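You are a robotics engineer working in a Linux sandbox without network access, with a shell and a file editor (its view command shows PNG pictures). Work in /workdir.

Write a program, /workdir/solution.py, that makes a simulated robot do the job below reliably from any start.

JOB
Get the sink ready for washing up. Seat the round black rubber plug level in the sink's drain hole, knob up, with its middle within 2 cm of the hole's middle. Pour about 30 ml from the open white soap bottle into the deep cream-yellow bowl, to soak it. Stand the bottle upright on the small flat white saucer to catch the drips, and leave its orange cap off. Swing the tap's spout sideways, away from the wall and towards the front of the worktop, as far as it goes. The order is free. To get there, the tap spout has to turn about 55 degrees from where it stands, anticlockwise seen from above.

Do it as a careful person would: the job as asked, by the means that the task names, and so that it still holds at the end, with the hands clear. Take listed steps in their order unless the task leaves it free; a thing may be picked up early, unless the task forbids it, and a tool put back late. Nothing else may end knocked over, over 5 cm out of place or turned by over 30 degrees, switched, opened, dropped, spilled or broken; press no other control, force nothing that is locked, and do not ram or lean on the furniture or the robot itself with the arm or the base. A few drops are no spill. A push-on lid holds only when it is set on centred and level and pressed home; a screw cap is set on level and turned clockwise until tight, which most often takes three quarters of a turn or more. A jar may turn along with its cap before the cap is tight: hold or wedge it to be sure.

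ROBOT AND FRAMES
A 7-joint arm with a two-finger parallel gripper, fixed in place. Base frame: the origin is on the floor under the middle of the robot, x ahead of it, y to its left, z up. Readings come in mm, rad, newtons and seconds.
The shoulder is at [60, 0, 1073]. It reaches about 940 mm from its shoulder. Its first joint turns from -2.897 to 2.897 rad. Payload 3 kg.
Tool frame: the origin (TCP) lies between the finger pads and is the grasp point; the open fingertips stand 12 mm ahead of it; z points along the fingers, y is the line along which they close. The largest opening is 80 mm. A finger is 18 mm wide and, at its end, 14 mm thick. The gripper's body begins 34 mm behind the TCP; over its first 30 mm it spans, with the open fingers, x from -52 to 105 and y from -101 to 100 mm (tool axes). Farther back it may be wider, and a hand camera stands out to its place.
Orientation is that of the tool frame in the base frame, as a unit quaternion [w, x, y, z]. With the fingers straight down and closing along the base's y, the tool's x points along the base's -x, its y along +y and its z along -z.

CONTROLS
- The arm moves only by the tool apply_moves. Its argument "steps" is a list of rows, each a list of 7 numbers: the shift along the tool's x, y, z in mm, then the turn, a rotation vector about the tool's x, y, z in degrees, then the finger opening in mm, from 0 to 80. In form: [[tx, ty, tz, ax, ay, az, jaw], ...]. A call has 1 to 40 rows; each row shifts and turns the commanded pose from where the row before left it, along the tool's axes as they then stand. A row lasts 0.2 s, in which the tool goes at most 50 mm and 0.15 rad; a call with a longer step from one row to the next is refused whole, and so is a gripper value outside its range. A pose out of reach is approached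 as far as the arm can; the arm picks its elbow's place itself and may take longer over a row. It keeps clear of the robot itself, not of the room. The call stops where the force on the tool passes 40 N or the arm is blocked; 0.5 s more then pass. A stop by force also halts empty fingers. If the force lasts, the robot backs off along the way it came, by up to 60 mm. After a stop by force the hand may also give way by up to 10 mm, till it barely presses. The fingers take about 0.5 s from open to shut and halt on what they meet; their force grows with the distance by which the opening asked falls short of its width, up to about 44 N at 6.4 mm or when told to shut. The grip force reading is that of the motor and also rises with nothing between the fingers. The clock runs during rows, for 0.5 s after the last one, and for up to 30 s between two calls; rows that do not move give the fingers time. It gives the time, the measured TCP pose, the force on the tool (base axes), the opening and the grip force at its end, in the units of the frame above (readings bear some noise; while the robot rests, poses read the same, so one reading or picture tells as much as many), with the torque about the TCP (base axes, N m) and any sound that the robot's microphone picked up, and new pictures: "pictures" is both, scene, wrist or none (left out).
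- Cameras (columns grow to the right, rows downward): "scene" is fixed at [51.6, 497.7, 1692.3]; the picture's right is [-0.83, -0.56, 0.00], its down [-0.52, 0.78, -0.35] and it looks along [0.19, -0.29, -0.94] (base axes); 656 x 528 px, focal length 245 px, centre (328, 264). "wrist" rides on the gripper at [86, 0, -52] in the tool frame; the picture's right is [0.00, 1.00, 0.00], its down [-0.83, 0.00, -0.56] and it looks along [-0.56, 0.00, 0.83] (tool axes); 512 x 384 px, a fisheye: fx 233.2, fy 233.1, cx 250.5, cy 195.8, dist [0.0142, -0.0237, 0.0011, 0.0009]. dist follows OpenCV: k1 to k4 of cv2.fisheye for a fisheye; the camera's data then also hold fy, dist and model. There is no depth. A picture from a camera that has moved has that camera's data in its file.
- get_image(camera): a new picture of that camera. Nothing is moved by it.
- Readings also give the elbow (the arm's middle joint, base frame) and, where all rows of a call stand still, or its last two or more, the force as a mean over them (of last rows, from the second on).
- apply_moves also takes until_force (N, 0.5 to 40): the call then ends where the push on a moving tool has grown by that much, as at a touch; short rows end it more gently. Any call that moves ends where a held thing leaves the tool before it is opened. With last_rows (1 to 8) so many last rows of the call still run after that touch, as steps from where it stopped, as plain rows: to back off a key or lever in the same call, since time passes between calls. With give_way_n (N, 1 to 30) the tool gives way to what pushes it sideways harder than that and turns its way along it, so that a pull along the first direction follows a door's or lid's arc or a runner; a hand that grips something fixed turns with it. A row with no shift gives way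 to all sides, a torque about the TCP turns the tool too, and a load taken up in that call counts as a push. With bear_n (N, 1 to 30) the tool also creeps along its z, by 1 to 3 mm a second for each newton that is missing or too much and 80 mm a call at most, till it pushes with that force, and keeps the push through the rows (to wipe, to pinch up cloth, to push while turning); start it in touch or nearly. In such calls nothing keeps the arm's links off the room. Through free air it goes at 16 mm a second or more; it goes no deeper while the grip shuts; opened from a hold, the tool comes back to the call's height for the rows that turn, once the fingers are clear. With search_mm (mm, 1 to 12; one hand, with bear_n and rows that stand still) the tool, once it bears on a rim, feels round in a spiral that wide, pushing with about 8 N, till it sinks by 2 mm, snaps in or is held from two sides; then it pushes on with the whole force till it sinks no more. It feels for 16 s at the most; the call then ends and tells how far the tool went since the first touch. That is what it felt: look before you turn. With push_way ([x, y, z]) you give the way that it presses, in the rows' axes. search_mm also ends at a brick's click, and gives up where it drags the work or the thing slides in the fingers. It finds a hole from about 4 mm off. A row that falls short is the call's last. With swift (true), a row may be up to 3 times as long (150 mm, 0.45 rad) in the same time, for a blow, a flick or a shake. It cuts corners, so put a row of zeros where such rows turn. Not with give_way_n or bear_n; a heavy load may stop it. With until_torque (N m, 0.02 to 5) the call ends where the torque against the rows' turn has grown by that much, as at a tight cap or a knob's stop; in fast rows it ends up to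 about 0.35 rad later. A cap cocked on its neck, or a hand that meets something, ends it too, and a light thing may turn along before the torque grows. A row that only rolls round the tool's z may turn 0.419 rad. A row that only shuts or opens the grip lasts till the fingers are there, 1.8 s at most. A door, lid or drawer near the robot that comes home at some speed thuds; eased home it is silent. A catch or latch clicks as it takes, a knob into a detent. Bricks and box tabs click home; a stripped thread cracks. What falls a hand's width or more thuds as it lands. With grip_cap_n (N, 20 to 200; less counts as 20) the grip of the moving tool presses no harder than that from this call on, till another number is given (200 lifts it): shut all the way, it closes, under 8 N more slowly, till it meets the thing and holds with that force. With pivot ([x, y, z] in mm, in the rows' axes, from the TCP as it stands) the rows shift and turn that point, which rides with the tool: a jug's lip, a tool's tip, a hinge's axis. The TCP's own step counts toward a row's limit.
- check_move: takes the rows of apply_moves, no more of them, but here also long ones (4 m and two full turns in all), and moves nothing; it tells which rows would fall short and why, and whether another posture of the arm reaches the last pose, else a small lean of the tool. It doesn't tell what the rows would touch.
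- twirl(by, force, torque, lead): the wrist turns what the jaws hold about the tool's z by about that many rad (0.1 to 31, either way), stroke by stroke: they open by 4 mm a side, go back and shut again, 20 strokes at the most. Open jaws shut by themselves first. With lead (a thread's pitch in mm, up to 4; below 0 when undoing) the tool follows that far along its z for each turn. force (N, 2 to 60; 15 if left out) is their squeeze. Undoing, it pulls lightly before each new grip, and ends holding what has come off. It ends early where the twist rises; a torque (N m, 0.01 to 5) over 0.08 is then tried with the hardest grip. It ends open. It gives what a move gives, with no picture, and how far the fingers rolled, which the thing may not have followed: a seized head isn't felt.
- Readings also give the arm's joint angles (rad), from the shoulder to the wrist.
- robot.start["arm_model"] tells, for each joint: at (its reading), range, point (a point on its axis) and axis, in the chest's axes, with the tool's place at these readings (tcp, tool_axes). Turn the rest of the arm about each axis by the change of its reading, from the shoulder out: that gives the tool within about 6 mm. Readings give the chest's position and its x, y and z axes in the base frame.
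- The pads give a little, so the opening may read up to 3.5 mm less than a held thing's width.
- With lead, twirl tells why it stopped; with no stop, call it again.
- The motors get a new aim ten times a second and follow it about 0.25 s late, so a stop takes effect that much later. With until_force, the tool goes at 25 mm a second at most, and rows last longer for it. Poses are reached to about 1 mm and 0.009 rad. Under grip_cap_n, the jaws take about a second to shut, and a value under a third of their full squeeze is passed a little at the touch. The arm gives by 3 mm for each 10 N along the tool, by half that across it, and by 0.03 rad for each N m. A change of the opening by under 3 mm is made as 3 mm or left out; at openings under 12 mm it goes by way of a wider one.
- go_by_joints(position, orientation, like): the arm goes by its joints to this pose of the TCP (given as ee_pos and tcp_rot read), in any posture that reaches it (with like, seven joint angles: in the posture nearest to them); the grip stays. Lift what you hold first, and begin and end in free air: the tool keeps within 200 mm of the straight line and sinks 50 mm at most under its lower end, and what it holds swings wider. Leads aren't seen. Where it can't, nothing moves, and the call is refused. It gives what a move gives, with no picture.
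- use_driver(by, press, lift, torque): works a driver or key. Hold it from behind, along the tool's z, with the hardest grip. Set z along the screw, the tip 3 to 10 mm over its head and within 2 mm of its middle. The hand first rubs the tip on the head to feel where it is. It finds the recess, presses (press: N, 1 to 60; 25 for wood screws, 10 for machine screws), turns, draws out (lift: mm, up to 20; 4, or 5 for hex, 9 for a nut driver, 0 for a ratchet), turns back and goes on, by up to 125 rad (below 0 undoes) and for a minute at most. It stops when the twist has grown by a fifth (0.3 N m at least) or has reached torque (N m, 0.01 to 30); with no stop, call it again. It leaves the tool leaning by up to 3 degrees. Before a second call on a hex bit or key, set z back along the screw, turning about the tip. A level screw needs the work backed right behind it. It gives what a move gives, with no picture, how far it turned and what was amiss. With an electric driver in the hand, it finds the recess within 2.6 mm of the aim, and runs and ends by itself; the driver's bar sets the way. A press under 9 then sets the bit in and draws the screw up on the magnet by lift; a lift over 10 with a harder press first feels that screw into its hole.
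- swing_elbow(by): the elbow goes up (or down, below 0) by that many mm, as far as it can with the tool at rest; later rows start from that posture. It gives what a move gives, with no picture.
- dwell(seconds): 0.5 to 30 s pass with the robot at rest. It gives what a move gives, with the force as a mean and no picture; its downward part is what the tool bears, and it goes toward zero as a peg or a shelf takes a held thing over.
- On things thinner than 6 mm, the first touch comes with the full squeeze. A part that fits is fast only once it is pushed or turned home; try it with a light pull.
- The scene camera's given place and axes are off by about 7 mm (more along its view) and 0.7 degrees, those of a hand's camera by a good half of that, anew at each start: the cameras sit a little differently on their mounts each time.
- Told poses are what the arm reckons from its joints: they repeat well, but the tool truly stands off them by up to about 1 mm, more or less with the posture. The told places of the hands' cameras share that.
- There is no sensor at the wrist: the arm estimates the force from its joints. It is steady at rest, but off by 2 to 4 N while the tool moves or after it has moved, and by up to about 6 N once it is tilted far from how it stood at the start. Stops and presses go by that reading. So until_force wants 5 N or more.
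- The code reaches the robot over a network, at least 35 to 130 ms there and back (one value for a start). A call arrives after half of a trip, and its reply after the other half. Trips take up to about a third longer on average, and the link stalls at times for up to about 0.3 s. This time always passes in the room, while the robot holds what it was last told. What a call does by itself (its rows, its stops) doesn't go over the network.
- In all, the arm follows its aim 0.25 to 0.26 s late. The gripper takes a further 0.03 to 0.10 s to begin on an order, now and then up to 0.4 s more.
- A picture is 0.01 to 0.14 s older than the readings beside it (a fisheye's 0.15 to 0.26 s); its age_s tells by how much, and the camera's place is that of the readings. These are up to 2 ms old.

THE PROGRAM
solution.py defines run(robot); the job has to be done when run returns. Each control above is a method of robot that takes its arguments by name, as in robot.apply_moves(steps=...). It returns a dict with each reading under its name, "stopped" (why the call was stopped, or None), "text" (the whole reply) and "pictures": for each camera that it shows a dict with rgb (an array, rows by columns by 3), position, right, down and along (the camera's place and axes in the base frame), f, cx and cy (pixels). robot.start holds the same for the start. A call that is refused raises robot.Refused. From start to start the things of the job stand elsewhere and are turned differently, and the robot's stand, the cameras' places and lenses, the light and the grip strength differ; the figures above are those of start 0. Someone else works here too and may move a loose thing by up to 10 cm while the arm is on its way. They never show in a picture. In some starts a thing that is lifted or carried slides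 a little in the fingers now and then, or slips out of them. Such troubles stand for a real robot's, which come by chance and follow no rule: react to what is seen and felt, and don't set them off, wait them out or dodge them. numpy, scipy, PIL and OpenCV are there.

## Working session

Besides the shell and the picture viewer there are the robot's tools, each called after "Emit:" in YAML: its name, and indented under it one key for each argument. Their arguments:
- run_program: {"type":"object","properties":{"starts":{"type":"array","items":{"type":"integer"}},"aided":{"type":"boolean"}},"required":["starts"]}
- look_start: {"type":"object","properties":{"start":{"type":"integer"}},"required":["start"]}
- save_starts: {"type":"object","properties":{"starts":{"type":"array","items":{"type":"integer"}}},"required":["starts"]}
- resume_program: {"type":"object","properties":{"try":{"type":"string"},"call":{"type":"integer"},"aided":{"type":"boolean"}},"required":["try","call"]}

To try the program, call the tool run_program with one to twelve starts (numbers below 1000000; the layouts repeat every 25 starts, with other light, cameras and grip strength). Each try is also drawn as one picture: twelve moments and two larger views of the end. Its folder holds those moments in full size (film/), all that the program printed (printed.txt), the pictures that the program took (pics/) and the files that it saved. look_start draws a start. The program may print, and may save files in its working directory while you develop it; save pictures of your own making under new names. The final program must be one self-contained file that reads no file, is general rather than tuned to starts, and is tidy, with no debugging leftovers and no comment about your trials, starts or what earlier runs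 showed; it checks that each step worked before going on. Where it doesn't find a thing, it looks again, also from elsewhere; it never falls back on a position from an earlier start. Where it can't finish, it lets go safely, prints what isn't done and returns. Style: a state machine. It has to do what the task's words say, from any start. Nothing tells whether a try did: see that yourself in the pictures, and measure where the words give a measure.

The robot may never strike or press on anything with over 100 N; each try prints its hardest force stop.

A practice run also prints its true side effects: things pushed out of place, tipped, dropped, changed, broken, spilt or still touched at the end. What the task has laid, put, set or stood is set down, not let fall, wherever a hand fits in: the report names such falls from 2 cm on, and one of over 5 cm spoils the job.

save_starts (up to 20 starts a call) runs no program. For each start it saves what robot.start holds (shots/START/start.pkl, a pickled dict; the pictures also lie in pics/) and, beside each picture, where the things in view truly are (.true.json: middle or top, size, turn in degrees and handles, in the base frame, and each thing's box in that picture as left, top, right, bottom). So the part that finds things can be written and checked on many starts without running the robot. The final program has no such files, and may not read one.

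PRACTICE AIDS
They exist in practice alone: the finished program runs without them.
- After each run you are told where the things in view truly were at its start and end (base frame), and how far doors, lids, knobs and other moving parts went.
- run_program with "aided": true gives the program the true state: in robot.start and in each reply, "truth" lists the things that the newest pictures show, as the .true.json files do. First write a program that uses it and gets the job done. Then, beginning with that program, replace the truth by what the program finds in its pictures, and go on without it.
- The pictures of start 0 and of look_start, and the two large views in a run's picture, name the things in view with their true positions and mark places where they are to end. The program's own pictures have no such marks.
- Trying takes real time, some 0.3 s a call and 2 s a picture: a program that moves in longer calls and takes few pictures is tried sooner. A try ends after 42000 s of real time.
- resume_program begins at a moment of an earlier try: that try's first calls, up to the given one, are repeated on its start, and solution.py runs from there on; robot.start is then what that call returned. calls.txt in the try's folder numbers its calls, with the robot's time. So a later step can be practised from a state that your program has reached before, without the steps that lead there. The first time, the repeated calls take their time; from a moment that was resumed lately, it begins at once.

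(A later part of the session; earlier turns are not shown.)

```bash
cd /workdir && cat src/f_job.py
```

```text
# ---------------------------------------------------------------------------------------------- the job

SOAP = 30.0
GOALS = {'soap': 'pouring the soap into the bowl', 'bottle': 'standing the bottle on the saucer',
         'plug': 'seating the plug', 'spout': 'swinging the spout to the front'}
NEEDS = {'soap': {'bottle', 'bowl'}, 'bottle': {'bottle', 'saucer'}, 'plug': {'plug'}, 'spout': set()}
TRIES = 8

# The likeness from which a thing counts as found, and points that span what it hides.
FOUND = {'bottle': 0.36, 'bowl': 0.5, 'saucer': 0.5, 'cap': 0.45, 'plug': 0.66, 'spout': 0.42}
HULLS = {'bottle': np.vstack([circle(17, MOUTH_HEIGHT), circle(19, 171), circle(30, 125), circle(30)]),
         'bowl': np.vstack([circle(68, 57), circle(35)]), 'plug': np.vstack([circle(33), circle(33, 6)])}

# How far a thing may sit from its grip: ahead, aside and up, and turned between the pads.
STANDING = [(-7, 7), (-5, 5), (-7, 7), (0, 0)]
CARRIED = {'bottle': [(0, 0), (-0.75, 0.75), (-27, 3), (-18, 18)], 'plug': [(-6, 6), (-3, 1), (-6, 3), (0, 0)]}


class Job:
    """The state machine. Each state returns the next one, or raises a Setback, which leads to recover."""

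    def __init__(self, robot):
        self.robot = robot
        self.room = Room(robot.start['pictures']['scene']['position'])
        self.arm = Arm(robot, self.room)
        self.planner, self.things = self.arm.planner, self.room.things
        self.first_views = [self.arm.view(picture) for picture in robot.start['pictures'].values()]
        self.sink_known = self.surveyed = False
        self.poured = self.seated = self.swung = False
        self.goal = self.name = None  # The goal at hand and the thing to take for it.
        self.plan = self.purpose = None  # How to take it, and the state that follows.
        self.order, self.tries = list(GOALS), dict.fromkeys([None, *GOALS], 0)
        self.moves_aside = {'bottle': 0, 'plug': 0}
        self.upset, self.knob_heading = False, None  # Whether the plug lies on its knob, and how.
        self.grip = self.first_grip = self.first_width = None  # How the held thing sits, and how it sat at first.

    def run(self):
        state = self.find_sink
        while state and self.tries[None] < TRIES:
            try:
                state = state()
            except (Setback, self.robot.Refused) as setback:
                print(f'{state.__name__}: {setback}')
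                self.tries[None] += self.goal is None
                state = self.recover
        self.let_go()
        print('\n'.join('Not done: ' + GOALS[goal] for goal in self.undone()) or 'All done.')

    def undone(self):
        stood = NEEDS['bottle'] <= set(self.things) and norm((self.things['bottle'] - self.things['saucer'])[:2]) < 14
        done = {'soap': self.poured, 'bottle': stood, 'plug': self.seated, 'spout': self.swung}
        return [goal for goal in self.order if not done[goal]]

    def again(self, state, reason):
        """Goes back to a state, as long as the goal has tries left."""
        if self.tries[self.goal] >= TRIES:
            raise Setback(reason)
        print(f'Once more: {reason}.')
        self.tries[self.goal] += 1
        return state

    # ------------------------------------------------------------------------------------------ states

    def find_sink(self):
        """Finds the sink roughly, and rolls the hand for other views until it does."""
        self.room.frame = np.eye(4)
        self.room.mounts = {camera: np.eye(4) for camera in self.room.mounts}
        roll = -np.sign(self.arm.joints[6]) * 0.9 * np.eye(7)[6]
        for _ in range(4):
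            frame, fit = sink_guess(self.first_views)
            if fit > 0.4:
                self.room.frame = frame
                settle_sink(self.room, self.first_views, (16, 8, 4))
                return self.survey
            self.arm.go(self.planner.tool((self.arm.joints + roll)[None]))
            self.first_views += [self.arm.look(), self.arm.look('scene')]
        print("The sink isn't to be seen.")
        return None

    def survey(self):
        """Looks over the sink from above and places everything; from elsewhere too while something is missing."""
        self.goal, views, missing = None, [], ['spout', *GROUNDS]
        self.arm.grip(80)
        for swerve in (0, 35, -35):
            views += [self.arm.look() for poses in lookouts(swerve) if self.arm.reach(poses)]
            views.append(self.arm.look('scene'))
            if not self.sink_known:
                self.first_views += views
                if settle_sink(self.room, self.first_views, (12, 6, 3, 2, 2)) < 0.6:
                    raise Setback("the sink's edges don't fit the pictures")
                self.sink_known = True
            missing = [name for name in missing if not self.find(name, views)]
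            if set(missing) <= {'cap'}:
                break
        for name in missing:
            self.things.pop(name, None)
        self.seated &= 'plug' not in missing
        self.surveyed = True
        return self.choose

    def choose(self):
        """Picks the next goal. The job ends when a fresh survey leaves none that can be reached."""
        for self.goal in self.undone():
            if self.tries[self.goal] < TRIES and NEEDS[self.goal] <= set(self.things):
                self.tries[self.goal] += 1
                self.surveyed = False
                self.name = 'bottle' if self.goal == 'soap' else self.goal
                return self.swing_spout if self.goal == 'spout' else self.plan_grasp
        return None if self.surveyed else self.survey

    def plan_grasp(self):
        """Plans the grasp for the goal, or one that first moves the thing to where it is easier to take."""
        best, headings = np.inf, np.arange(-180, 180, 7.5)
        if self.name == 'plug' and self.upset:
            headings = HEADINGS if self.knob_heading is None else self.knob_heading + np.array([-6, 0, 6])
        for penalty, hold, tasks, purpose in self.options():
            plan = self.planner.pick(self.arm.joints, hold, tasks, headings) if best > penalty + 16 else None
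            if plan and plan.cost + penalty < best:
                best, self.plan, self.purpose = plan.cost + penalty, plan, purpose
        if best == np.inf:
            self.order.sort(key=lambda goal: goal == self.goal)  # The other goals may clear the way.
            raise Setback(f'no grasp of the {self.name} is in reach')
        return self.close_in

    def close_in(self):
        """Brings the open hand round the thing in stages, and starts over if the thing has been moved."""
        name, hold, planned, trail = self.name, self.plan.hold, self.things[self.name], []
        self.arm.grip(hold.opening)
        self.arm.travel(self.plan.hover)
        for stage in range(1, APPROACH_KEYS):
            trail.append(self.arm.tool)
            seen = self.plug_astray() or self.refind(name, [self.arm.look()])
            if not seen or norm(self.things[name] - planned) > 12:
                self.arm.go(trail[::-1], 25)
                if not self.refind(name, [self.arm.look(), self.arm.look('scene')], 130):
                    raise Setback(f'the {name} is no longer where it was')
                return self.again(self.plan_grasp, f'the {name} has been moved')
            grasp = upright(self.things[name], self.plan.heading) @ self.plan.grip
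            self.arm.go([approach(hold, grasp)[stage]], 20, until_force=15 if stage == APPROACH_KEYS - 1 else None)
        return self.grasp

    def grasp(self):
        """Shuts the fingers, checks what they hold and lifts it off."""
        name, hold, grip = self.name, self.plan.hold, self.plan.grip
        if name == 'bottle' and held_grip(name, self.arm.look(), grip, STANDING)[1] < 0.25:
            raise Setback("the bottle isn't between the fingers")
        self.arm.grip(0)
        self.arm.rest(0.5)
        if abs(self.arm.width - hold.width) > 4.5:
            raise Setback(f'the fingers have shut to {self.arm.width:.0f} mm, which is not on the {name}')
        if hold is BY_BODY:
            grip = held_grip(name, self.arm.look(), grip, STANDING)[0]
        self.grip, self.first_grip, self.first_width = grip, grip, self.arm.width
        self.arm.go([shift(z=14) @ self.arm.tool], 7)
        self.check_grip()
        return self.purpose

    def move_clear(self):
        """Puts the held thing down on a free spot of the drainer, and turns an upset plug over on the way."""
        self.moves_aside[self.name] += 1
        self.put_aside()
        views = self.release()
        return self.choose if self.plan.hold is not BY_RIM and self.refind(self.name, views) else self.survey

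    def pour(self):
        """Tilts the bottle over the bowl until the soap is at its neck, then tips it out in small doses."""
        routes = pour_routes(self.things['bowl'])
        number = self.start_route(routes, release=False)
        pouring = Pouring(self, POUR_HEADINGS[number], POUR_SIDES[number])
        try:
            self.poured = pouring.prime() and pouring.dose()
        finally:
            pouring.right()
        if self.poured:
            self.goal = 'bottle'
            return self.stand_bottle if 'saucer' in self.things else self.move_clear
        if not self.refind('bowl', pouring.views + [self.arm.look('scene')], 130):
            raise Setback('the bowl is no longer where it was')
        return self.again(self.pour, 'the bowl has been moved')

    def stand_bottle(self):
        """Sets the bottle down in the middle of the saucer."""
        routes = self.goal_routes()
        above, over = routes[self.start_route(routes)]
        if self.saucer_gone():
            return self.again(self.follow_saucer, 'the saucer has been moved')
        height = self.lower(over) - self.things['saucer'][2]
        if self.saucer_gone() or (abs(height - SAUCER_FLOOR) > 5 and self.tries['bottle'] < 2):
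            self.carry([above])
            return self.again(self.follow_saucer, "the saucer isn't under the bottle")
        self.things['bottle'] = self.things['saucer'] + SAUCER_FLOOR * Z
        views = self.release()
        if not self.refind('bottle', views):
            raise Setback("the bottle isn't standing where it was put")
        self.hide_things(views, ['bottle'])
        if not self.refind('saucer', views, 130) or 'bottle' in self.undone():
            raise Setback("the bottle isn't in the middle of the saucer")
        return self.choose

    def follow_saucer(self):
        """Takes the bottle aside to see where the saucer is now."""
        here = self.arm.tool @ inv(self.grip)
        self.start_route(stack([here @ shift(*combinations([-80, 0], [-220, 220]), 30)] * 2), release=False)
        if not self.refind('saucer', [self.look_past(), self.look_past('scene')], 130):
            raise Setback('the saucer is no longer where it was')
        return self.stand_bottle

    def seat_plug(self):
        """Takes the plug down to the drain, which it sights on the way, and seats it."""
        routes, views = self.goal_routes(), []
        route = routes[self.start_route(routes)]
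        for key in route[-4:-1]:
            self.carry([key])
            views.append(self.check_grip())
            views[-1].hide(transform(self.arm.tool @ inv(self.grip), HULLS['plug']))
        drain, fit = search_near('drain', views, BASIN_FLOOR * Z, 8, 1)
        drain = drain[:2] if fit > 0.35 else (0, 0)  # Where the chrome mirrors the hand, the sink's edges place it.
        if abs(self.lower(shift(*drain) @ route[-1]) - PLUG_SEAT) > 6:
            raise Setback("the plug doesn't come down on the drain")
        self.things['plug'] = vectors(*drain, PLUG_SEAT)
        plug, fit = plug_in_drain(self.release()[-1:])
        self.seated = fit > 0.65 and sits_level(plug, 8)
        if not self.seated:
            raise Setback("the plug isn't seen to sit level in the drain")
        return self.choose

    def swing_spout(self):
        """Takes the spout between loose fingers and leads it round until it meets its stop."""
        if self.room.spout is None:
            raise Setback("the spout isn't to be seen")
        routes, grips = spout_routes(self.room.spout)
        q, which = self.planner.postures(routes[:, 0], 20)
        cost = self.planner.follow(q, interpolate(routes[which], 30, 15), 70, 'spout', lenient=False)[0]
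        cost += self.planner.effort(q - self.arm.joints) + 4 * np.abs(grips[which, 2, 1])
        if not np.isfinite(cost).any():
            raise Setback('the spout is out of reach')
        grip = grips[which[cost.argmin()]]
        self.arm.grip(70)
        self.arm.travel(q[cost.argmin()])
        self.arm.go([upright(TAP, self.room.spout) @ grip], 20, until_force=15)
        self.arm.grip(0)
        self.arm.rest(0.5)
        if not 16 < self.arm.width < 28:
            raise Setback(f'the fingers have shut to {self.arm.width:.0f} mm, which is not on the spout')
        self.arm.grip(self.arm.width + 7)
        for force in (12, 22, 32):
            arc = upright(TAP, np.linspace(self.room.spout, SPOUT_FRONT + 12, 20)[1:])
            stopped = self.arm.feel(arc @ grip, force, 4)
            self.room.spout = heading_of(self.arm.tool @ inv(grip)) % 360
            self.swung = stopped and self.room.spout > SPOUT_FRONT - 1.5
            if self.swung:
                break
        self.room.spout = min(self.room.spout, SPOUT_FRONT)
        self.arm.grip(70)
        self.arm.go([self.arm.tool @ shift(z=-80)], 20)
        if not self.swung:
            raise Setback("the spout hasn't come to its stop")
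        return self.choose

    def recover(self):
        """Gets the hand empty and clear after a setback, and has everything looked for anew."""
        self.goal = None
        if not self.sink_known:
            return self.find_sink
        self.arm.rest(1.0)
        if self.holding() and not self.over_free_ground():
            with suppress(Setback):
                self.put_aside()
        self.let_go()
        with suppress(Setback):
            self.arm.withdraw(warily=True)
        return self.survey

    # ------------------------------------------------------------------------------------------ looking

    def find(self, name, views):
        """Places the spout or a loose thing anew by some views, and tells whether they show it."""
        if name == 'spout':
            heading, fit = spout_heading(views)
            if fit > FOUND[name]:
                self.room.spout, self.swung = heading, self.swung and heading > SPOUT_FRONT - 5
            return fit > FOUND[name]
        if name == 'plug':
            return self.find_plug(views)
        place, fit = seek(name, views)
        if name == 'bottle' and 'saucer' in self.things:
            floor = self.things['saucer'] + SAUCER_FLOOR * Z
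            on_saucer, its_fit = search_near(name, views, floor, 36)
            if its_fit > fit or norm(place - floor) < 40:
                place, fit = on_saucer, its_fit
        if fit > FOUND[name]:
            self.things[name] = place
        return fit > FOUND[name]

    def find_plug(self, views):
        """Seeks the plug at the drain and, unless it is known to sit there, upright or upset anywhere else."""
        plug, fit = plug_in_drain(views)
        best = fit + 0.2  # The drain's rim blurs the edges of a plug in it.
        level = best > FOUND['plug'] and sits_level(plug, 15)
        if self.seated and level:
            return True
        self.things['plug'] = place_of(plug @ shift(z=KNOB_HEIGHT)) - KNOB_HEIGHT * Z
        self.seated, self.upset = level, False
        self.hide_things(views, ['bottle', 'bowl'])
        for upset, heading in [(False, None), (True, None), *((True, heading) for heading in HEADINGS[::2])]:
            attitude = upset_attitude(heading) if upset else np.eye(4)
            place, fit = seek('plug', views, attitude)
            if fit > best and norm(place[:2]) > 20 and darkness(upright(place) @ attitude, views) > 0.3:
                best, self.things['plug'] = fit, place
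                self.seated, self.upset, self.knob_heading = False, upset, heading
            if best > 0.75 and not self.upset:
                break
        return best > FOUND['plug']

    def refind(self, name, views, reach=24):
        """Corrects a thing's place by some views, and tells whether they show it within reach of the last one."""
        place, fit = search_near(name, views, self.things[name], reach)
        found = fit > min(FOUND[name], 0.45)
        if found:
            self.things[name] = place
        return found

    def hide_things(self, views, names):
        for view in views:
            for name in set(names) & set(self.things):
                view.hide(self.things[name] + HULLS[name])

    def look_past(self, camera='wrist', after=0.5):
        """A view without the part that the held bottle hides."""
        view = self.arm.look(camera, after)
        view.hide(transform(self.arm.tool @ inv(self.grip), HULLS['bottle']))
        return view

    def saucer_gone(self):
        """Whether the scene camera has the saucer's place in view and doesn't see it there."""
        view, place = self.look_past('scene'), self.things['saucer']
        if view.agreement(edges_of('saucer', upright(place), view))[1] < 0.4:
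            return False
        seen, fit = search_near('saucer', [view], place, 24)
        return fit < 0.35 or norm(seen - place) > 16

    # ------------------------------------------------------------------------------------------ handling

    def holding(self):
        return self.grip is not None and self.arm.width > 10

    def check_grip(self):
        """Corrects the grip by a look at the held thing, and returns that view."""
        view, hold = self.arm.look(), self.plan.hold
        _, y, z = place_of(self.arm.tool)
        if self.arm.width < self.first_width - 4:
            raise Setback(f'the {self.name} has slipped')
        if hold is BY_BODY or (hold is BY_KNOB and y > -100 and z > 860):  # Lower down, the steel mirrors the plug.
            grip, fit = held_grip(self.name, view, self.first_grip, CARRIED[self.name])
            if fit > (0.3 if hold is BY_BODY else 0.65):
                self.grip = grip
        return view

    def plug_astray(self):
        """Whether the thing at hand is a plug that lies upset or in the basin, where only a survey can place it."""
        return self.name == 'plug' and (self.upset or self.things['plug'][2] < PLATE - 50)

    def options(self):
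        """The ways to go about the goal, best first: a penalty, a hold, what has to follow and the state for it."""
        if self.plug_astray():
            holds = [BY_RIM] if self.upset else [BY_KNOB, BY_KNOB_ASLANT]
            return [(0, hold, [(self.clear_routes(hold), True)], self.move_clear) for hold in holds]
        to_goal = [(self.goal_routes(), True)] if self.name == 'plug' or 'saucer' in self.things else []
        if self.goal == 'soap':
            to_bowl = [(pour_routes(self.things['bowl']), False)]
            options = [(0, BY_BODY, to_bowl + to_goal, self.pour), (60, BY_BODY, to_bowl, self.pour)]
        elif self.goal == 'bottle':
            options = [(0, BY_BODY, to_goal, self.stand_bottle), (5, BY_NECK, to_goal, self.stand_bottle)]
        else:
            options = [(0, BY_KNOB, to_goal, self.seat_plug)]
        moves, hold = self.moves_aside[self.name], BY_NECK if self.name == 'bottle' else BY_KNOB_ASLANT
        if moves < 3:
            options.append((10 + 90 * moves, hold, [(self.clear_routes(hold), True)], self.move_clear))
        return sorted(options, key=lambda option: option[0])

    def goal_routes(self):
        """The routes of the thing at hand to where it is to end."""
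        if self.name == 'bottle':
            return put_routes(self.things['saucer'] + SAUCER_FLOOR * Z, CARRY_HEIGHTS[:1])
        return drain_routes()

    def clear_routes(self, hold):
        routes = free_routes(self.room, hold.name)
        return routes @ TURN_OVER if hold is BY_RIM else routes

    def carry(self, keys):
        self.arm.go(keys, 30, 6, self.grip)

    def start_route(self, routes, release=True):
        """Carries the held thing to the start of the best route, and returns that route's number."""
        cost = self.planner.carry(self.arm.joints[None], self.grip[None], self.plan.hold, routes, release)[0][0]
        if not np.isfinite(cost).any():
            raise Setback(f'no free way for the {self.name}')
        for key in lead_in(self.arm.tool @ inv(self.grip), routes[cost.argmin(), 0])[1:]:
            if not np.allclose(key, self.arm.tool @ inv(self.grip), atol=0.02 + 4 * np.eye(4)[3]):
                self.carry([key])
                self.check_grip()
        return cost.argmin()

    def lower(self, over):
        """Lowers the held thing by way of a pose until it is borne, and returns the height of its foot."""
        self.arm.go([over], 20, 6, self.grip)
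        self.check_grip()
        self.carry([over])
        if not self.arm.feel([shift(z=-SET_DOWN - 18) @ self.arm.tool], 7):
            raise Setback(f'nothing bears the {self.name}')
        return (self.arm.tool @ inv(self.grip))[2, 3]

    def put_aside(self):
        routes = self.clear_routes(self.plan.hold)
        over = routes[self.start_route(routes), -1]
        self.lower(over)
        self.things[self.name] = vectors(*place_of(over)[:2], PLATE)

    def release(self):
        """Opens the hand, draws it back and returns the views on the way."""
        self.arm.grip(self.plan.hold.opening)
        self.grip, views = None, []
        for _ in range(2):
            self.arm.go([self.arm.tool @ shift(z=-WITHDRAWAL / 2)], 20)
            views.append(self.arm.look())
        return views

    def over_free_ground(self):
        """Whether the held thing can be set down straight below: on the counter, or the plug in the basin."""
        x, y, z = place_of(self.arm.tool @ inv(self.grip))
        beside = self.room.distance(vectors(x, y, PLATE + 8), self.name, np.inf) > OUTLINES[self.name][0][0] + 3
        return z < PLATE - 20 or (beside and x > FRONT + 45 and y < -215)

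    def let_go(self):
        """Sets down what the hand still holds, and opens it."""
        if self.holding():
            self.arm.feel([shift(z=-230) @ self.arm.tool], 7, 4)
        self.arm.grip(max(self.arm.jaw, 44 if self.name == 'plug' and self.arm.width < 40 else 80))
        self.grip = None


class Pouring:
    """Works the held bottle over the bowl, with the lip over the bowl's middle at every tilt."""

    def __init__(self, job, heading, side):
        self.job, self.arm, self.heading, self.side = job, job.arm, heading, side
        self.bowl = job.things['bowl']
        self.tilt, self.soap, self.views = 0.0, 0.0, []

    def pose(self, tilt):
        return pouring_pose(self.bowl, self.heading, self.side, tilt)

    def tip(self, tilt):
        keys = self.pose(np.linspace(self.tilt, tilt, 2 + int(abs(tilt - self.tilt) / 8))[1:])
        self.tilt = tilt
        self.arm.go(keys, 25, 4, self.job.grip)

    def watch(self, after):
        """Looks into the bowl and notes the soap in it. Returns the view, or None if the bowl isn't under the lip."""
        view = self.job.look_past(after=after)
        if self.arm.width < 40:
            raise Setback('the bottle has slipped')
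        near = upright(search_near('bowl', [view], self.bowl, 12, 1.5)[0])
        bowl = refine('bowl', [view], lambda values: near @ shift(*values), [4, 4, 6])
        fit, seen = view.agreement(edges_of('bowl', bowl, view), 1.5)
        if seen > 0.1 and fit < 0.45 * seen:
            return None
        self.soap = soap_in_bowl(view, place_of(bowl) if seen > 0.1 else self.bowl)
        return view

    def prime(self):
        """Tilts until the soap runs into the neck. Tells whether the bowl has stayed in its place."""
        dry = None
        for tilt in [50, *np.arange(62, 71, 4), *np.arange(72, 100, 1.5)]:
            self.tip(tilt)
            view = self.watch(0.8)
            if not view:
                return False
            warmth = neck_warmth(view, self.arm.tool @ inv(self.job.grip), self.side)
            if dry is None:
                dry, before = warmth, self.soap
            elif warmth < dry - 0.25 or self.soap > before + 3:
                return True
        raise Setback('no soap comes')

    def dose(self):
        """Dips the bottle briefly, a little deeper while little comes, until the bowl holds enough."""
        depth, deepest = self.tilt, self.tilt + 14
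        while self.soap < SOAP - 2.5:
            if depth > deepest:
                raise Setback('too little soap comes')
            before, self.tilt = self.soap, depth - 3
            dip = np.array([depth] * (5 if before < SOAP / 2 else 3) + [self.tilt])
            stopped = self.arm.run(self.pose(dip) @ self.job.grip)
            if stopped:
                raise Setback(stopped)
            if not self.watch(1.0):
                return False
            depth += 0.8 if not self.soap else 0.3 if self.soap < before + 2 else 0
        print(f'Poured about {self.soap:.0f} ml.')
        return True

    def right(self):
        """Stands the bottle up again, with pauses for the lip to drain, and keeps the views of the bowl on the way."""
        for tilt in (self.tilt - 7, 62, 45):
            if 0 < tilt < self.tilt:
                self.tip(tilt)
                self.views.append(self.job.look_past(after=1.5))
        self.tip(0)


def run(robot):
    Job(robot).run()
```

```bash
cd /workdir && cat src/b_geom.py src/c_plan.py
```

```text
# ---------------------------------------------------------------------------------------------- geometry

def pose(rotation, position):
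    """Poses from rotation matrices and positions."""
    rotation, position = np.asarray(rotation, float), np.asarray(position, float)
    result = np.tile(np.eye(4), np.broadcast_shapes(rotation.shape[:-2], position.shape[:-1]) + (1, 1))
    result[..., :3, :3], result[..., :3, 3] = rotation, position
    return result


def vectors(x, y, z):
    return np.stack(np.broadcast_arrays(x, y, z), -1).astype(float)


def shift(x=0.0, y=0.0, z=0.0):
    return pose(np.eye(3), vectors(x, y, z))


def rotation_by(rotvec):
    rotvec = np.asarray(rotvec, float)
    return Rotation.from_rotvec(rotvec.reshape(-1, 3)).as_matrix().reshape(rotvec.shape + (3,))


def rotvec_of(poses):
    return Rotation.from_matrix(poses[..., :3, :3].reshape(-1, 3, 3)).as_rotvec().reshape(poses.shape[:-2] + (3,))


def turn(axis, degrees):
    return pose(rotation_by(np.multiply.outer(np.radians(degrees), axis)), np.zeros(3))


def lean(tilt, roll=0.0):
    """The fingers lean from straight down towards x; the camera trails at roll 0 and leads at roll 180."""
    return turn(Y, 180 - np.asarray(tilt)) @ turn(Z, roll)


def upright(place, heading=0.0):
    return pose(np.eye(3), place) @ turn(Z, heading)


def place_of(poses):
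    return poses[..., :3, 3]


def heading_of(one):
    return np.degrees(np.arctan2(one[1, 0], one[0, 0]))


def transform(poses, points):
    return points @ poses[..., :3, :3].swapaxes(-1, -2) + poses[..., None, :3, 3]


def combinations(*choices):
    return [grid.ravel() for grid in np.meshgrid(*choices, indexing='ij')]


def stack(keys):
    """Routes [..., key, 4, 4] from a list of their key poses."""
    return np.stack(np.broadcast_arrays(*keys), -3)


def interpolate(keys, step, angle, carried=np.eye(4)):
    """Fills routes with poses so that a frame carried along goes at most step mm and angle degrees at a time."""
    filled = []
    for k in range(1, keys.shape[-3]):
        a, b = keys[..., k - 1, :, :], keys[..., k, :, :]
        way, rotvec = place_of(b) - place_of(a), rotvec_of(inv(a) @ b)
        swing = norm(np.cross(rotvec, place_of(carried)), axis=-1)
        count = np.maximum((norm(way, axis=-1) + swing) / step, np.degrees(norm(rotvec, axis=-1)) / angle)
        count = max(1, int(np.ceil(count.max())))
        filled += [pose(a[..., :3, :3] @ rotation_by(rotvec * part), place_of(a) + way * part) @ carried
                   for part in np.arange(1, count + 1) / count]
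    return stack(filled)


def rod_distance(points, a, b, radius):
    a, way = np.asarray(a, float), np.subtract(b, a)
    along = np.clip((points - a) @ way / (way @ way), 0, 1)
    return norm(points - a - along[..., None] * way, axis=-1) - radius


def outside(excess):
    """Signed distance to a box, from how far a point exceeds it in each direction."""
    return norm(np.maximum(excess, 0), axis=-1) + np.minimum(excess.max(-1), 0)


def drum_distance(points, foot, radius, height):
    off = points - foot
    return outside(np.stack([np.hypot(off[..., 0], off[..., 1]) - radius, off[..., 2] - height], -1))


# ---------------------------------------------------------------------------------------------- planning

class Room:
    """What stands where, and how far points are from it. The spout and the bottle may be anywhere until seen."""

    def __init__(self, mast):
        self.frame = np.eye(4)
        self.things = {}
        self.spout = None
        self.mast = pose(np.eye(3), mast)
        self.mounts = {'wrist': np.eye(4), 'scene': np.eye(4)}

    def distance(self, points, without=None, slack=0.0):
        """Distances to the nearest obstacle; slack is added to those from the worktop and the basin."""
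        height = points[..., 2]
        inside = 60 - outside(np.abs(points[..., :2] - (5, 0)) - (85, 90))
        basin = np.minimum(outside(np.stack([inside, height - PLATE], -1)), height - BASIN_FLOOR)
        worktop = outside(np.stack([FRONT - points[..., 0], height - PLATE], -1))
        rods = LEVER + [(TAP + 900 * Z, TAP + 975 * Z, 24), (TAP + 975 * Z, TAP + 1095 * Z, 16),
                        (*transform(inv(self.frame), POST), 35)]
        if without != 'spout':
            headings = np.linspace(SPOUT_BACK, SPOUT_FRONT, 5) if self.spout is None else [self.spout]
            rods += [(*transform(upright(TAP, heading), np.array([a, b])), radius + 4)
                     for heading in headings for a, b, radius in SPOUT]
        boxes = CUPBOARDS + ([] if 'bottle' in self.things else [((FRONT, -1000, 0), (WALL, -180, 1100))])
        distances = [np.maximum(worktop, basin) + slack, WALL - points[..., 0], drum_distance(points, *KETTLE),
                     norm(points - place_of(inv(self.frame) @ self.mast), axis=-1) - 40]
        distances += [outside(np.maximum(low - points, points - high)) for low, high in boxes]
        distances += [rod_distance(points, *rod) for rod in rods]
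        distances += [drum_distance(points, place, *drum) for name, place in self.things.items()
                      for drum in OUTLINES[name] if name != without]
        return np.min(distances, 0)

    def hand_gap(self, tools, jaw, without=None, slack=0.0):
        """The room that the hand alone has."""
        balls = hand_balls(jaw)
        return (self.distance(transform(tools, balls[:, :3]), without, slack) - balls[:, 3]).min(-1)


def hand_balls(jaw):
    """Balls (x, y, z, radius) that fill the hand, its camera and its fingers."""
    palm = [(0, y, z, r) for y in np.linspace(-82, 82, 7) for z, r in ((-53, 20), (-76, 24))]
    flange = [(0, 0, -118, 44), (0, -42, -126, 34), (-14, -68, -120, 24), (14, -68, -120, 24), (0, 75, -106, 14)]
    flange += [(0, 0, z, 48) for z in (-150, -185, -220, -255)]
    box = [(-37, y, z, 17) for y in (-12, 12) for z in (-61, -82)]
    camera = [(91, 0, -69, 21), (62, 0, -84, 12), (42, 0, -95, 12)]
    fingers = [(0, side * (jaw / 2 + out), z, r) for side in (-1, 1)
               for out, z, r in ((7, 2, 9), (8, -12, 10), (14, -28, 13))]
    return np.array(palm + flange + box + camera + fingers, float)


LOAD_BALLS = {'bottle': np.array([(0, 0, 32, 24), (0, 0, 65, 24), (0, 0, 100, 24), (0, 0, 135, 20), (0, 0, 172, 11.0)]),
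              'plug': np.array([(20 * np.cos(a), 20 * np.sin(a), 12, 8) for a in np.arange(6) * np.pi / 3])}
FINGER_BALLS = len(hand_balls(0)) - 6
LEAST_GAP = 2.0
Grasp = namedtuple('Grasp', 'hold heading grip hover cost')


class Planner:
    """Rates many moves at once by how well they keep off the room and off the joints' ends."""

    EFFORT = np.array([2, 2, 2, 1.5, 0.8, 0.8, 0.5]) * 0.15

    def __init__(self, start, room):
        self.room = room
        self.random = np.random.default_rng(0)
        model = start['arm_model']
        self.chest = pose(np.transpose(start['chest axes']), start['chest position'])
        self.rest, (self.low, self.high) = np.array(model['at']), np.transpose(model['range'])
        self.points, self.axes = np.array(model['point']), np.array(model['axis'])
        self.axes /= norm(self.axes, axis=1, keepdims=True)
        self.rest_tool = pose(Rotation.from_matrix(np.transpose(model['tool_axes'])).as_matrix(), model['tcp'])
        p, a = self.points, self.axes
        balls = [(2, p[1] + t * (p[2] - p[1]), 62) for t in (0.4, 0.7, 1)]
        balls += [(3, p[3] + t * a[3], 60) for t in (-55, 0, 55)]
        balls += [(4, p[4] - back * a[4] + aside * a[5], r) for back, aside, r in (
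            (330, 0, 60), (280, 0, 60), (225, 0, 60), (180, 50, 45), (130, 82, 35), (90, 88, 35), (50, 92, 35),
            (0, 82, 50), (0, 35, 52), (0, -5, 52))]
        self.ball_links, self.ball_places, self.ball_radii = (np.array(column) for column in zip(*balls))

    def links(self, q):
        link, links = inv(self.room.frame) @ self.chest, []
        for point, axis, angle in zip(self.points, self.axes, (q - self.rest).T):
            rotation = rotation_by(angle[:, None] * axis)
            link = link @ pose(rotation, point - rotation @ point)
            links.append(link)
        return stack(links)

    def tool(self, q):
        return self.links(q)[:, 6] @ self.rest_tool

    def solve(self, goals, q, rounds):
        """The postures next to q that reach the goals, and which of them do."""
        for left in range(rounds, -1, -1):
            links = self.links(q)
            tool = links[:, 6] @ self.rest_tool
            miss = np.hstack([(place_of(goals) - place_of(tool)) / 300,
                              rotvec_of(goals[..., :3, :3] @ tool[:, :3, :3].swapaxes(1, 2))])
            size = norm(miss, axis=1)
            if not left:
                return q, size < 0.01
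            axes = np.einsum('njab,jb->nja', links[..., :3, :3], self.axes)
            points = np.einsum('njab,jb->nja', links[..., :3, :3], self.points) + place_of(links)
            slopes = np.concatenate([np.cross(axes, place_of(tool)[:, None] - points) / 300, axes], 2)
            miss *= np.minimum(1, 0.5 / (size + 1e-9))[:, None]
            change = slopes @ np.linalg.solve(slopes.swapaxes(1, 2) @ slopes + 2e-3 * np.eye(6), miss[..., None])
            q = np.clip(q + change[..., 0], self.low, self.high)

    def postures(self, goals, count):
        """Up to count postures for each goal, with the numbers of their goals."""
        which = np.repeat(np.arange(len(goals)), count)
        middle, span = (self.low + self.high) / 2, (self.high - self.low) / 2
        seeds = middle + span * self.random.uniform(-1, 1, (len(which), 7)) * (0.5, 0.4, 0.4, 0.5, 0.8, 0.7, 0.9)
        q, reached = self.solve(goals[which], seeds, 30)
        return q[reached], which[reached]

    def balls(self, q, jaw):
        links = self.links(q)
        arm, hand = links[:, self.ball_links], hand_balls(jaw)
        arm = np.einsum('nbij,bj->nbi', arm[..., :3, :3], self.ball_places) + place_of(arm)
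        centres = np.hstack([arm, transform(links[:, 6] @ self.rest_tool, hand[:, :3])])
        return centres, np.r_[self.ball_radii, hand[:, 3]]

    def gaps(self, q, jaw, name=None, load=None):
        """The room left to each ball and joint. The thing named is no obstacle, and is carried at the poses load."""
        centres, radii = self.balls(q, jaw)
        if load is not None:
            centres = np.hstack([centres, transform(load, LOAD_BALLS[name][:, :3])])
            radii = np.r_[radii, LOAD_BALLS[name][:, 3]]
        slack = 25.0 * (np.arange(len(radii)) >= len(self.ball_radii) + FINGER_BALLS) if name else 0.0
        return np.hstack([self.room.distance(centres, name, slack) - radii,
                          100 * (np.minimum(q - self.low, self.high - q) - 0.04)])

    def follow(self, q, paths, jaw, name=None, grips=None, lenient=True):
        """The cost of taking the tool along paths, and the postures at their ends.

        If lenient, a ball or joint that is short of room at the start may stay so, but not get shorter of it.
        """
        q, effort = q.copy(), np.zeros(len(q))
        least = self.gaps(q, jaw, name, None if grips is None else self.tool(q) @ inv(grips))
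        lacking = np.maximum(2 * LEAST_GAP - least, 0) * lenient
        least += lacking
        for goals in paths.swapaxes(0, 1):
            on = least.min(1) > LEAST_GAP
            if not on.any():
                break
            new, reached = self.solve(goals[on], q[on], 3)
            gaps = self.gaps(new, jaw, name, None if grips is None else goals[on] @ inv(grips[on]))
            least[on] = np.minimum(least[on], (gaps + lacking[on]) * reached[:, None])
            lacking[on] = np.clip(2 * LEAST_GAP - gaps, 0, lacking[on])
            effort[on] += self.effort(new - q[on])
            q[on] = new
        return risk(least) + effort, q

    def way_out(self, q, jaw, backwards=False):
        """The retreat that leads from a posture into the open, going well back if asked; and the posture there."""
        ways = back, rise, out = np.array(combinations([0, 55, WITHDRAWAL], [0, 60, 120, 200, 280], [0, 100]))
        routes = retreat(self.tool(q[None])[0], *ways)
        cost, ends = self.follow(np.tile(q, (len(back), 1)), interpolate(routes, 25, 18), jaw)
        cost += 0.5 * np.maximum(50 - self.gaps(ends, jaw)[:, :-7].min(1), 0)
        cost += 0.06 * np.maximum(OPEN_HEIGHT - routes[:, -1, 2, 3], 0)
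        cost += 0.006 * (back + rise + out) - 0.06 * backwards * back
        return ways[:, cost.argmin()], ends[cost.argmin()]

    def detour(self, q, goal, jaw, least_spread):
        """Postures that lead from q to goal, by a short way through one posture in between that keeps well clear."""
        ends = np.array([q, goal])
        end_centres, end_gaps = self.balls(ends, jaw)[0], self.gaps(ends, jaw)[:, :-7]

        def clear(postures, clearance):
            centres, radii = self.balls(postures, jaw)
            near_ends = np.minimum(0.8 * end_gaps, end_gaps - 3) + 0.1 * norm(centres[:, None] - end_centres, axis=-1)
            return (self.room.distance(centres) - radii > np.minimum(near_ends.min(1), clearance)).all(1)

        spread = np.linspace(least_spread, 0.7, 600)[:, None] * self.random.normal(size=(600, 7))
        vias = np.clip(ends.mean(0) + spread, self.low + 0.1, self.high - 0.1)
        vias = vias[np.argsort(self.effort(vias - q) + self.effort(goal - vias))]
        for clearance in (60, 40, 25):
            for via in vias[clear(vias, clearance)]:
                if all(clear(self.stages([q, via, goal], step), clearance).all() for step in (0.05, 0.006)):
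                    return self.stages(ends if np.allclose(via, ends.mean(0)) else [q, via, goal], 0.2)
        raise Setback('no free way for the arm')

    def effort(self, change):
        return norm(change * self.EFFORT, axis=-1)

    def stages(self, corners, effort):
        """Postures along straight lines between corners, no more than an effort apart."""
        return np.vstack([np.linspace(a, b, int(self.effort(b - a) / effort) + 2)[1:]
                          for a, b in zip(corners, corners[1:])])

    def carry(self, q, grips, hold, routes, release):
        """Costs [posture, route] of taking a held thing along routes, and the postures at their first keys."""
        shape = len(q), len(routes)
        q, grips = np.repeat(q, shape[1], 0), np.repeat(grips, shape[1], 0)
        routes = np.tile(routes, (shape[0], 1, 1, 1))
        there = interpolate(lead_in(self.tool(q) @ inv(grips), routes[:, 0]), 35, 15, grips)
        cost, first = self.follow(q, there, hold.width, hold.name, grips)
        on = np.isfinite(cost)
        if on.any():
            along = interpolate(routes[on], 35, 18, grips[on])
            more, q = self.follow(first[on], along, hold.width, hold.name, grips[on])
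            if release:
                away = interpolate(retreat(along[:, -1], WITHDRAWAL, 0, 0)[:, :2], 40, 18)
                more += self.follow(q, away, hold.opening, hold.name, lenient=False)[0]
            cost[on] += more
        cost += 0.06 * np.maximum(routes[:, 0, 2, 3] - PLATE - 20, 0)  # What is carried low can't fall far.
        return cost.reshape(shape), first.reshape(shape + (7,))

    def pick(self, now, hold, tasks, headings):
        """The best grasp by which a thing is taken up so that the tasks (routes, release) can follow, if any."""
        heading, which = combinations(headings, np.arange(len(hold.grips)))
        grips = hold.grips[which]
        grasps = upright(self.room.things[hold.name], heading) @ grips
        free = np.flatnonzero(self.room.hand_gap(grasps, hold.opening, hold.name, 25) > LEAST_GAP)
        if not len(free):
            return None
        q, which = self.postures(grasps[free], 1500 // (len(free) + 30))
        which = free[which]
        if len(q):
            backwards = interpolate(approach(hold, grasps[which])[:, [-1, 1, 0]], 25, 18)
            cost, hover = self.follow(q, backwards, hold.opening, hold.name, lenient=False)
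            cost += 0.5 * self.effort(hover - now)
            source = cheapest(cost, which, 1, 36)
            q, cost = q[source], cost[source]
        for routes, release in tasks:
            if not len(q):
                break
            more, first = self.carry(q, grips[which[source]], hold, routes, release)
            more = (cost[:, None] + more).ravel()
            best = cheapest(more, np.repeat(source, len(routes)), 2, 16)
            q, cost, source = first.reshape(-1, 7)[best], more[best], source[best // len(routes)]
        if not len(q):
            return None
        return Grasp(hold, heading[which[source[0]]], grips[which[source[0]]], hover[source[0]], cost[0])


def risk(gaps, reach=8):
    each = np.exp(-np.maximum(gaps, 0) / reach)
    return np.where(gaps.min(1) > LEAST_GAP, 20 * each.max(1) + 4 * each.sum(1), np.inf)


def cheapest(costs, groups, each, count):
    """The numbers of the lowest finite costs, with only so many from each group."""
    chosen, taken = [], {}
    for index in np.argsort(costs)[:np.isfinite(costs).sum()]:
        taken[groups[index]] = taken.get(groups[index], 0) + 1
        if taken[groups[index]] <= each:
            chosen.append(index)
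    return np.array(chosen[:count], int)


# ---------------------------------------------------------------------------------------------- grips and routes

HEADINGS = np.arange(-180.0, 180.0, 15.0)
APPROACH_KEYS = 5
WITHDRAWAL = 110.0
OPEN_HEIGHT = 1170.0  # Above all that stands by the sink.
SET_DOWN = 12.0  # The last stretch down is felt.
CARRY_HEIGHTS = (978.0, 1030.0)


def grips_at(height, tilts, rolls):
    return shift(z=height) @ lean(*combinations(tilts, rolls))


# The ways to hold a thing: its name, the fingers' opening before and on it, and the grips to choose from.
Hold = namedtuple('Hold', 'name opening width grips')
BY_BODY = Hold('bottle', 80, 58, grips_at(110, [70], [180]))
BY_NECK = Hold('bottle', 70, 34, grips_at(177, [10, 25, 40, 55], [180]))
BY_KNOB = Hold('plug', 44, 19, grips_at(KNOB_HEIGHT, [0, 10, 20], [0, 180]))
BY_KNOB_ASLANT = Hold('plug', 44, 19, grips_at(KNOB_HEIGHT + 1, [25, 35, 45, 55], [0, 180]))
BY_RIM = Hold('plug', 80, 63, grips_at(UPSET_HEIGHT, [-55, -45, -30, -20, -10], [0, 180]) @ shift(z=-3))
TURN_OVER = shift(z=UPSET_HEIGHT + 6) @ turn(Y, -75) @ shift(z=-UPSET_HEIGHT)  # Lifts the knob of an upset plug.


def approach(hold, grasps):
    """Key poses of the tool from a hover to the grasp."""
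    far = grasps @ shift(z=-125)
    return stack([shift(z=90 if hold.name == 'bottle' else 30) @ far, far, grasps @ shift(z=-85),
                  grasps @ shift(z=-55), grasps])


def retreat(tool, back, rise, out):
    """Key poses of a tool that goes back along its fingers, and then up and away from the wall."""
    behind = tool @ shift(z=-back)
    return stack([tool, behind, shift(x=-out, z=rise) @ behind])


def lead_in(start, goal):
    """Key poses of a held thing that rises to the goal's height before it goes across."""
    rise = np.maximum(place_of(goal)[..., 2] - place_of(start)[..., 2], 0)
    return stack([start, shift(z=rise) @ start, goal])


def put_routes(place, heights):
    heading, height = combinations(HEADINGS, heights)
    return stack([upright(vectors(place[0], place[1], height), heading), upright(place + SET_DOWN * Z, heading)])


def drain_routes():
    heading, x, height = combinations(HEADINGS, [-110, -65], [PLATE + 16, 975])
    return stack([upright(vectors(x, -240, height), heading), upright(vectors(x, -20, PLATE + 16), heading),
                  upright(vectors(x / 2, 0, 850), heading), upright((0, 0, PLUG_SEAT + 45), heading),
                  upright((0, 0, PLUG_SEAT + SET_DOWN), heading)])


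def free_routes(room, name):
    """Routes to near spots on the drainer where the thing is easy to take."""
    spots = vectors(*combinations(np.arange(-130, 61, 24), np.arange(-540, -225, 24), [PLATE]))
    beside = room.distance(spots + 8 * Z, name, np.inf) - OUTLINES[name][0][0]
    hold = BY_BODY if name == 'bottle' else BY_KNOB
    grasps = upright(spots[:, None, None], HEADINGS[::2, None]) @ hold.grips
    worth = np.minimum(room.hand_gap(grasps, hold.opening, name, np.inf).max((1, 2)), 35) + np.minimum(beside, 30)
    worth -= 0.1 * norm(spots - room.things[name], axis=1)
    cells = [tuple(cell) for cell in spots // 72]
    best = cheapest(np.where(beside > 12, -worth, np.inf), cells, 1, 4)
    return np.concatenate([put_routes(spots[k], (PLATE + 13,) + CARRY_HEIGHTS) for k in best])


def pouring_pose(bowl, heading, side, tilt, foot=CARRY_HEIGHTS[0]):
    """The bottle's pose with its lip over the bowl, tilted towards a side of the hand's heading."""
    slope = np.radians(tilt)
    height = np.maximum(foot + MOUTH_HEIGHT * np.cos(slope) + 16 * np.sin(slope), bowl[2] + 105)
    lip = upright(vectors(bowl[0], bowl[1], height), heading + side) @ shift(x=12)
    return lip @ turn(Y, tilt) @ shift(-MOUTH_RADIUS, 0, -MOUTH_HEIGHT) @ turn(Z, -side)


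POUR_HEADINGS, POUR_SIDES, POUR_FEET = combinations(HEADINGS, [-45.0, 45.0], CARRY_HEIGHTS)


def pour_routes(bowl):
    return stack([pouring_pose(bowl, POUR_HEADINGS, POUR_SIDES, 0, POUR_FEET)]
                 + [pouring_pose(bowl, POUR_HEADINGS, POUR_SIDES, tilt) for tilt in range(0, 97, 16)])


def spout_routes(heading):
    """Routes of the tool that comes down astride the spout, swings it to the front and leaves; and their grips."""
    aside, tilt, roll = combinations([0, -30, 30], [0, 15, 30], [0, 180])
    grips = shift(x=150, z=1110) @ turn(X, aside) @ turn(Z, 180) @ lean(tilt, roll)
    arc = upright(TAP, np.linspace(heading, SPOUT_FRONT + 2, 7)) @ grips[:, None]
    return np.concatenate([arc[:, :1] @ shift(z=-80), arc, arc[:, -1:] @ shift(z=-80)], 1), grips


def lookouts(swerve):
    """For each of three views over the basin, the worktop and the drainer: tool poses that give it, best first."""
    more, slant, aside = combinations([0, 60, 120], [0, 12], [0, -25, 25])
    return [upright(vectors(-170 - more / 2, -150 - more, 1230), swerve + aside) @ lean(slant),
            upright(vectors(-170 - more / 2, -650 + more, 1200), aside - swerve) @ lean(slant),
            upright(vectors(-30 - more, -400, 1230), 90 + 4 * swerve + aside) @ lean(25 + slant, 180)]
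```

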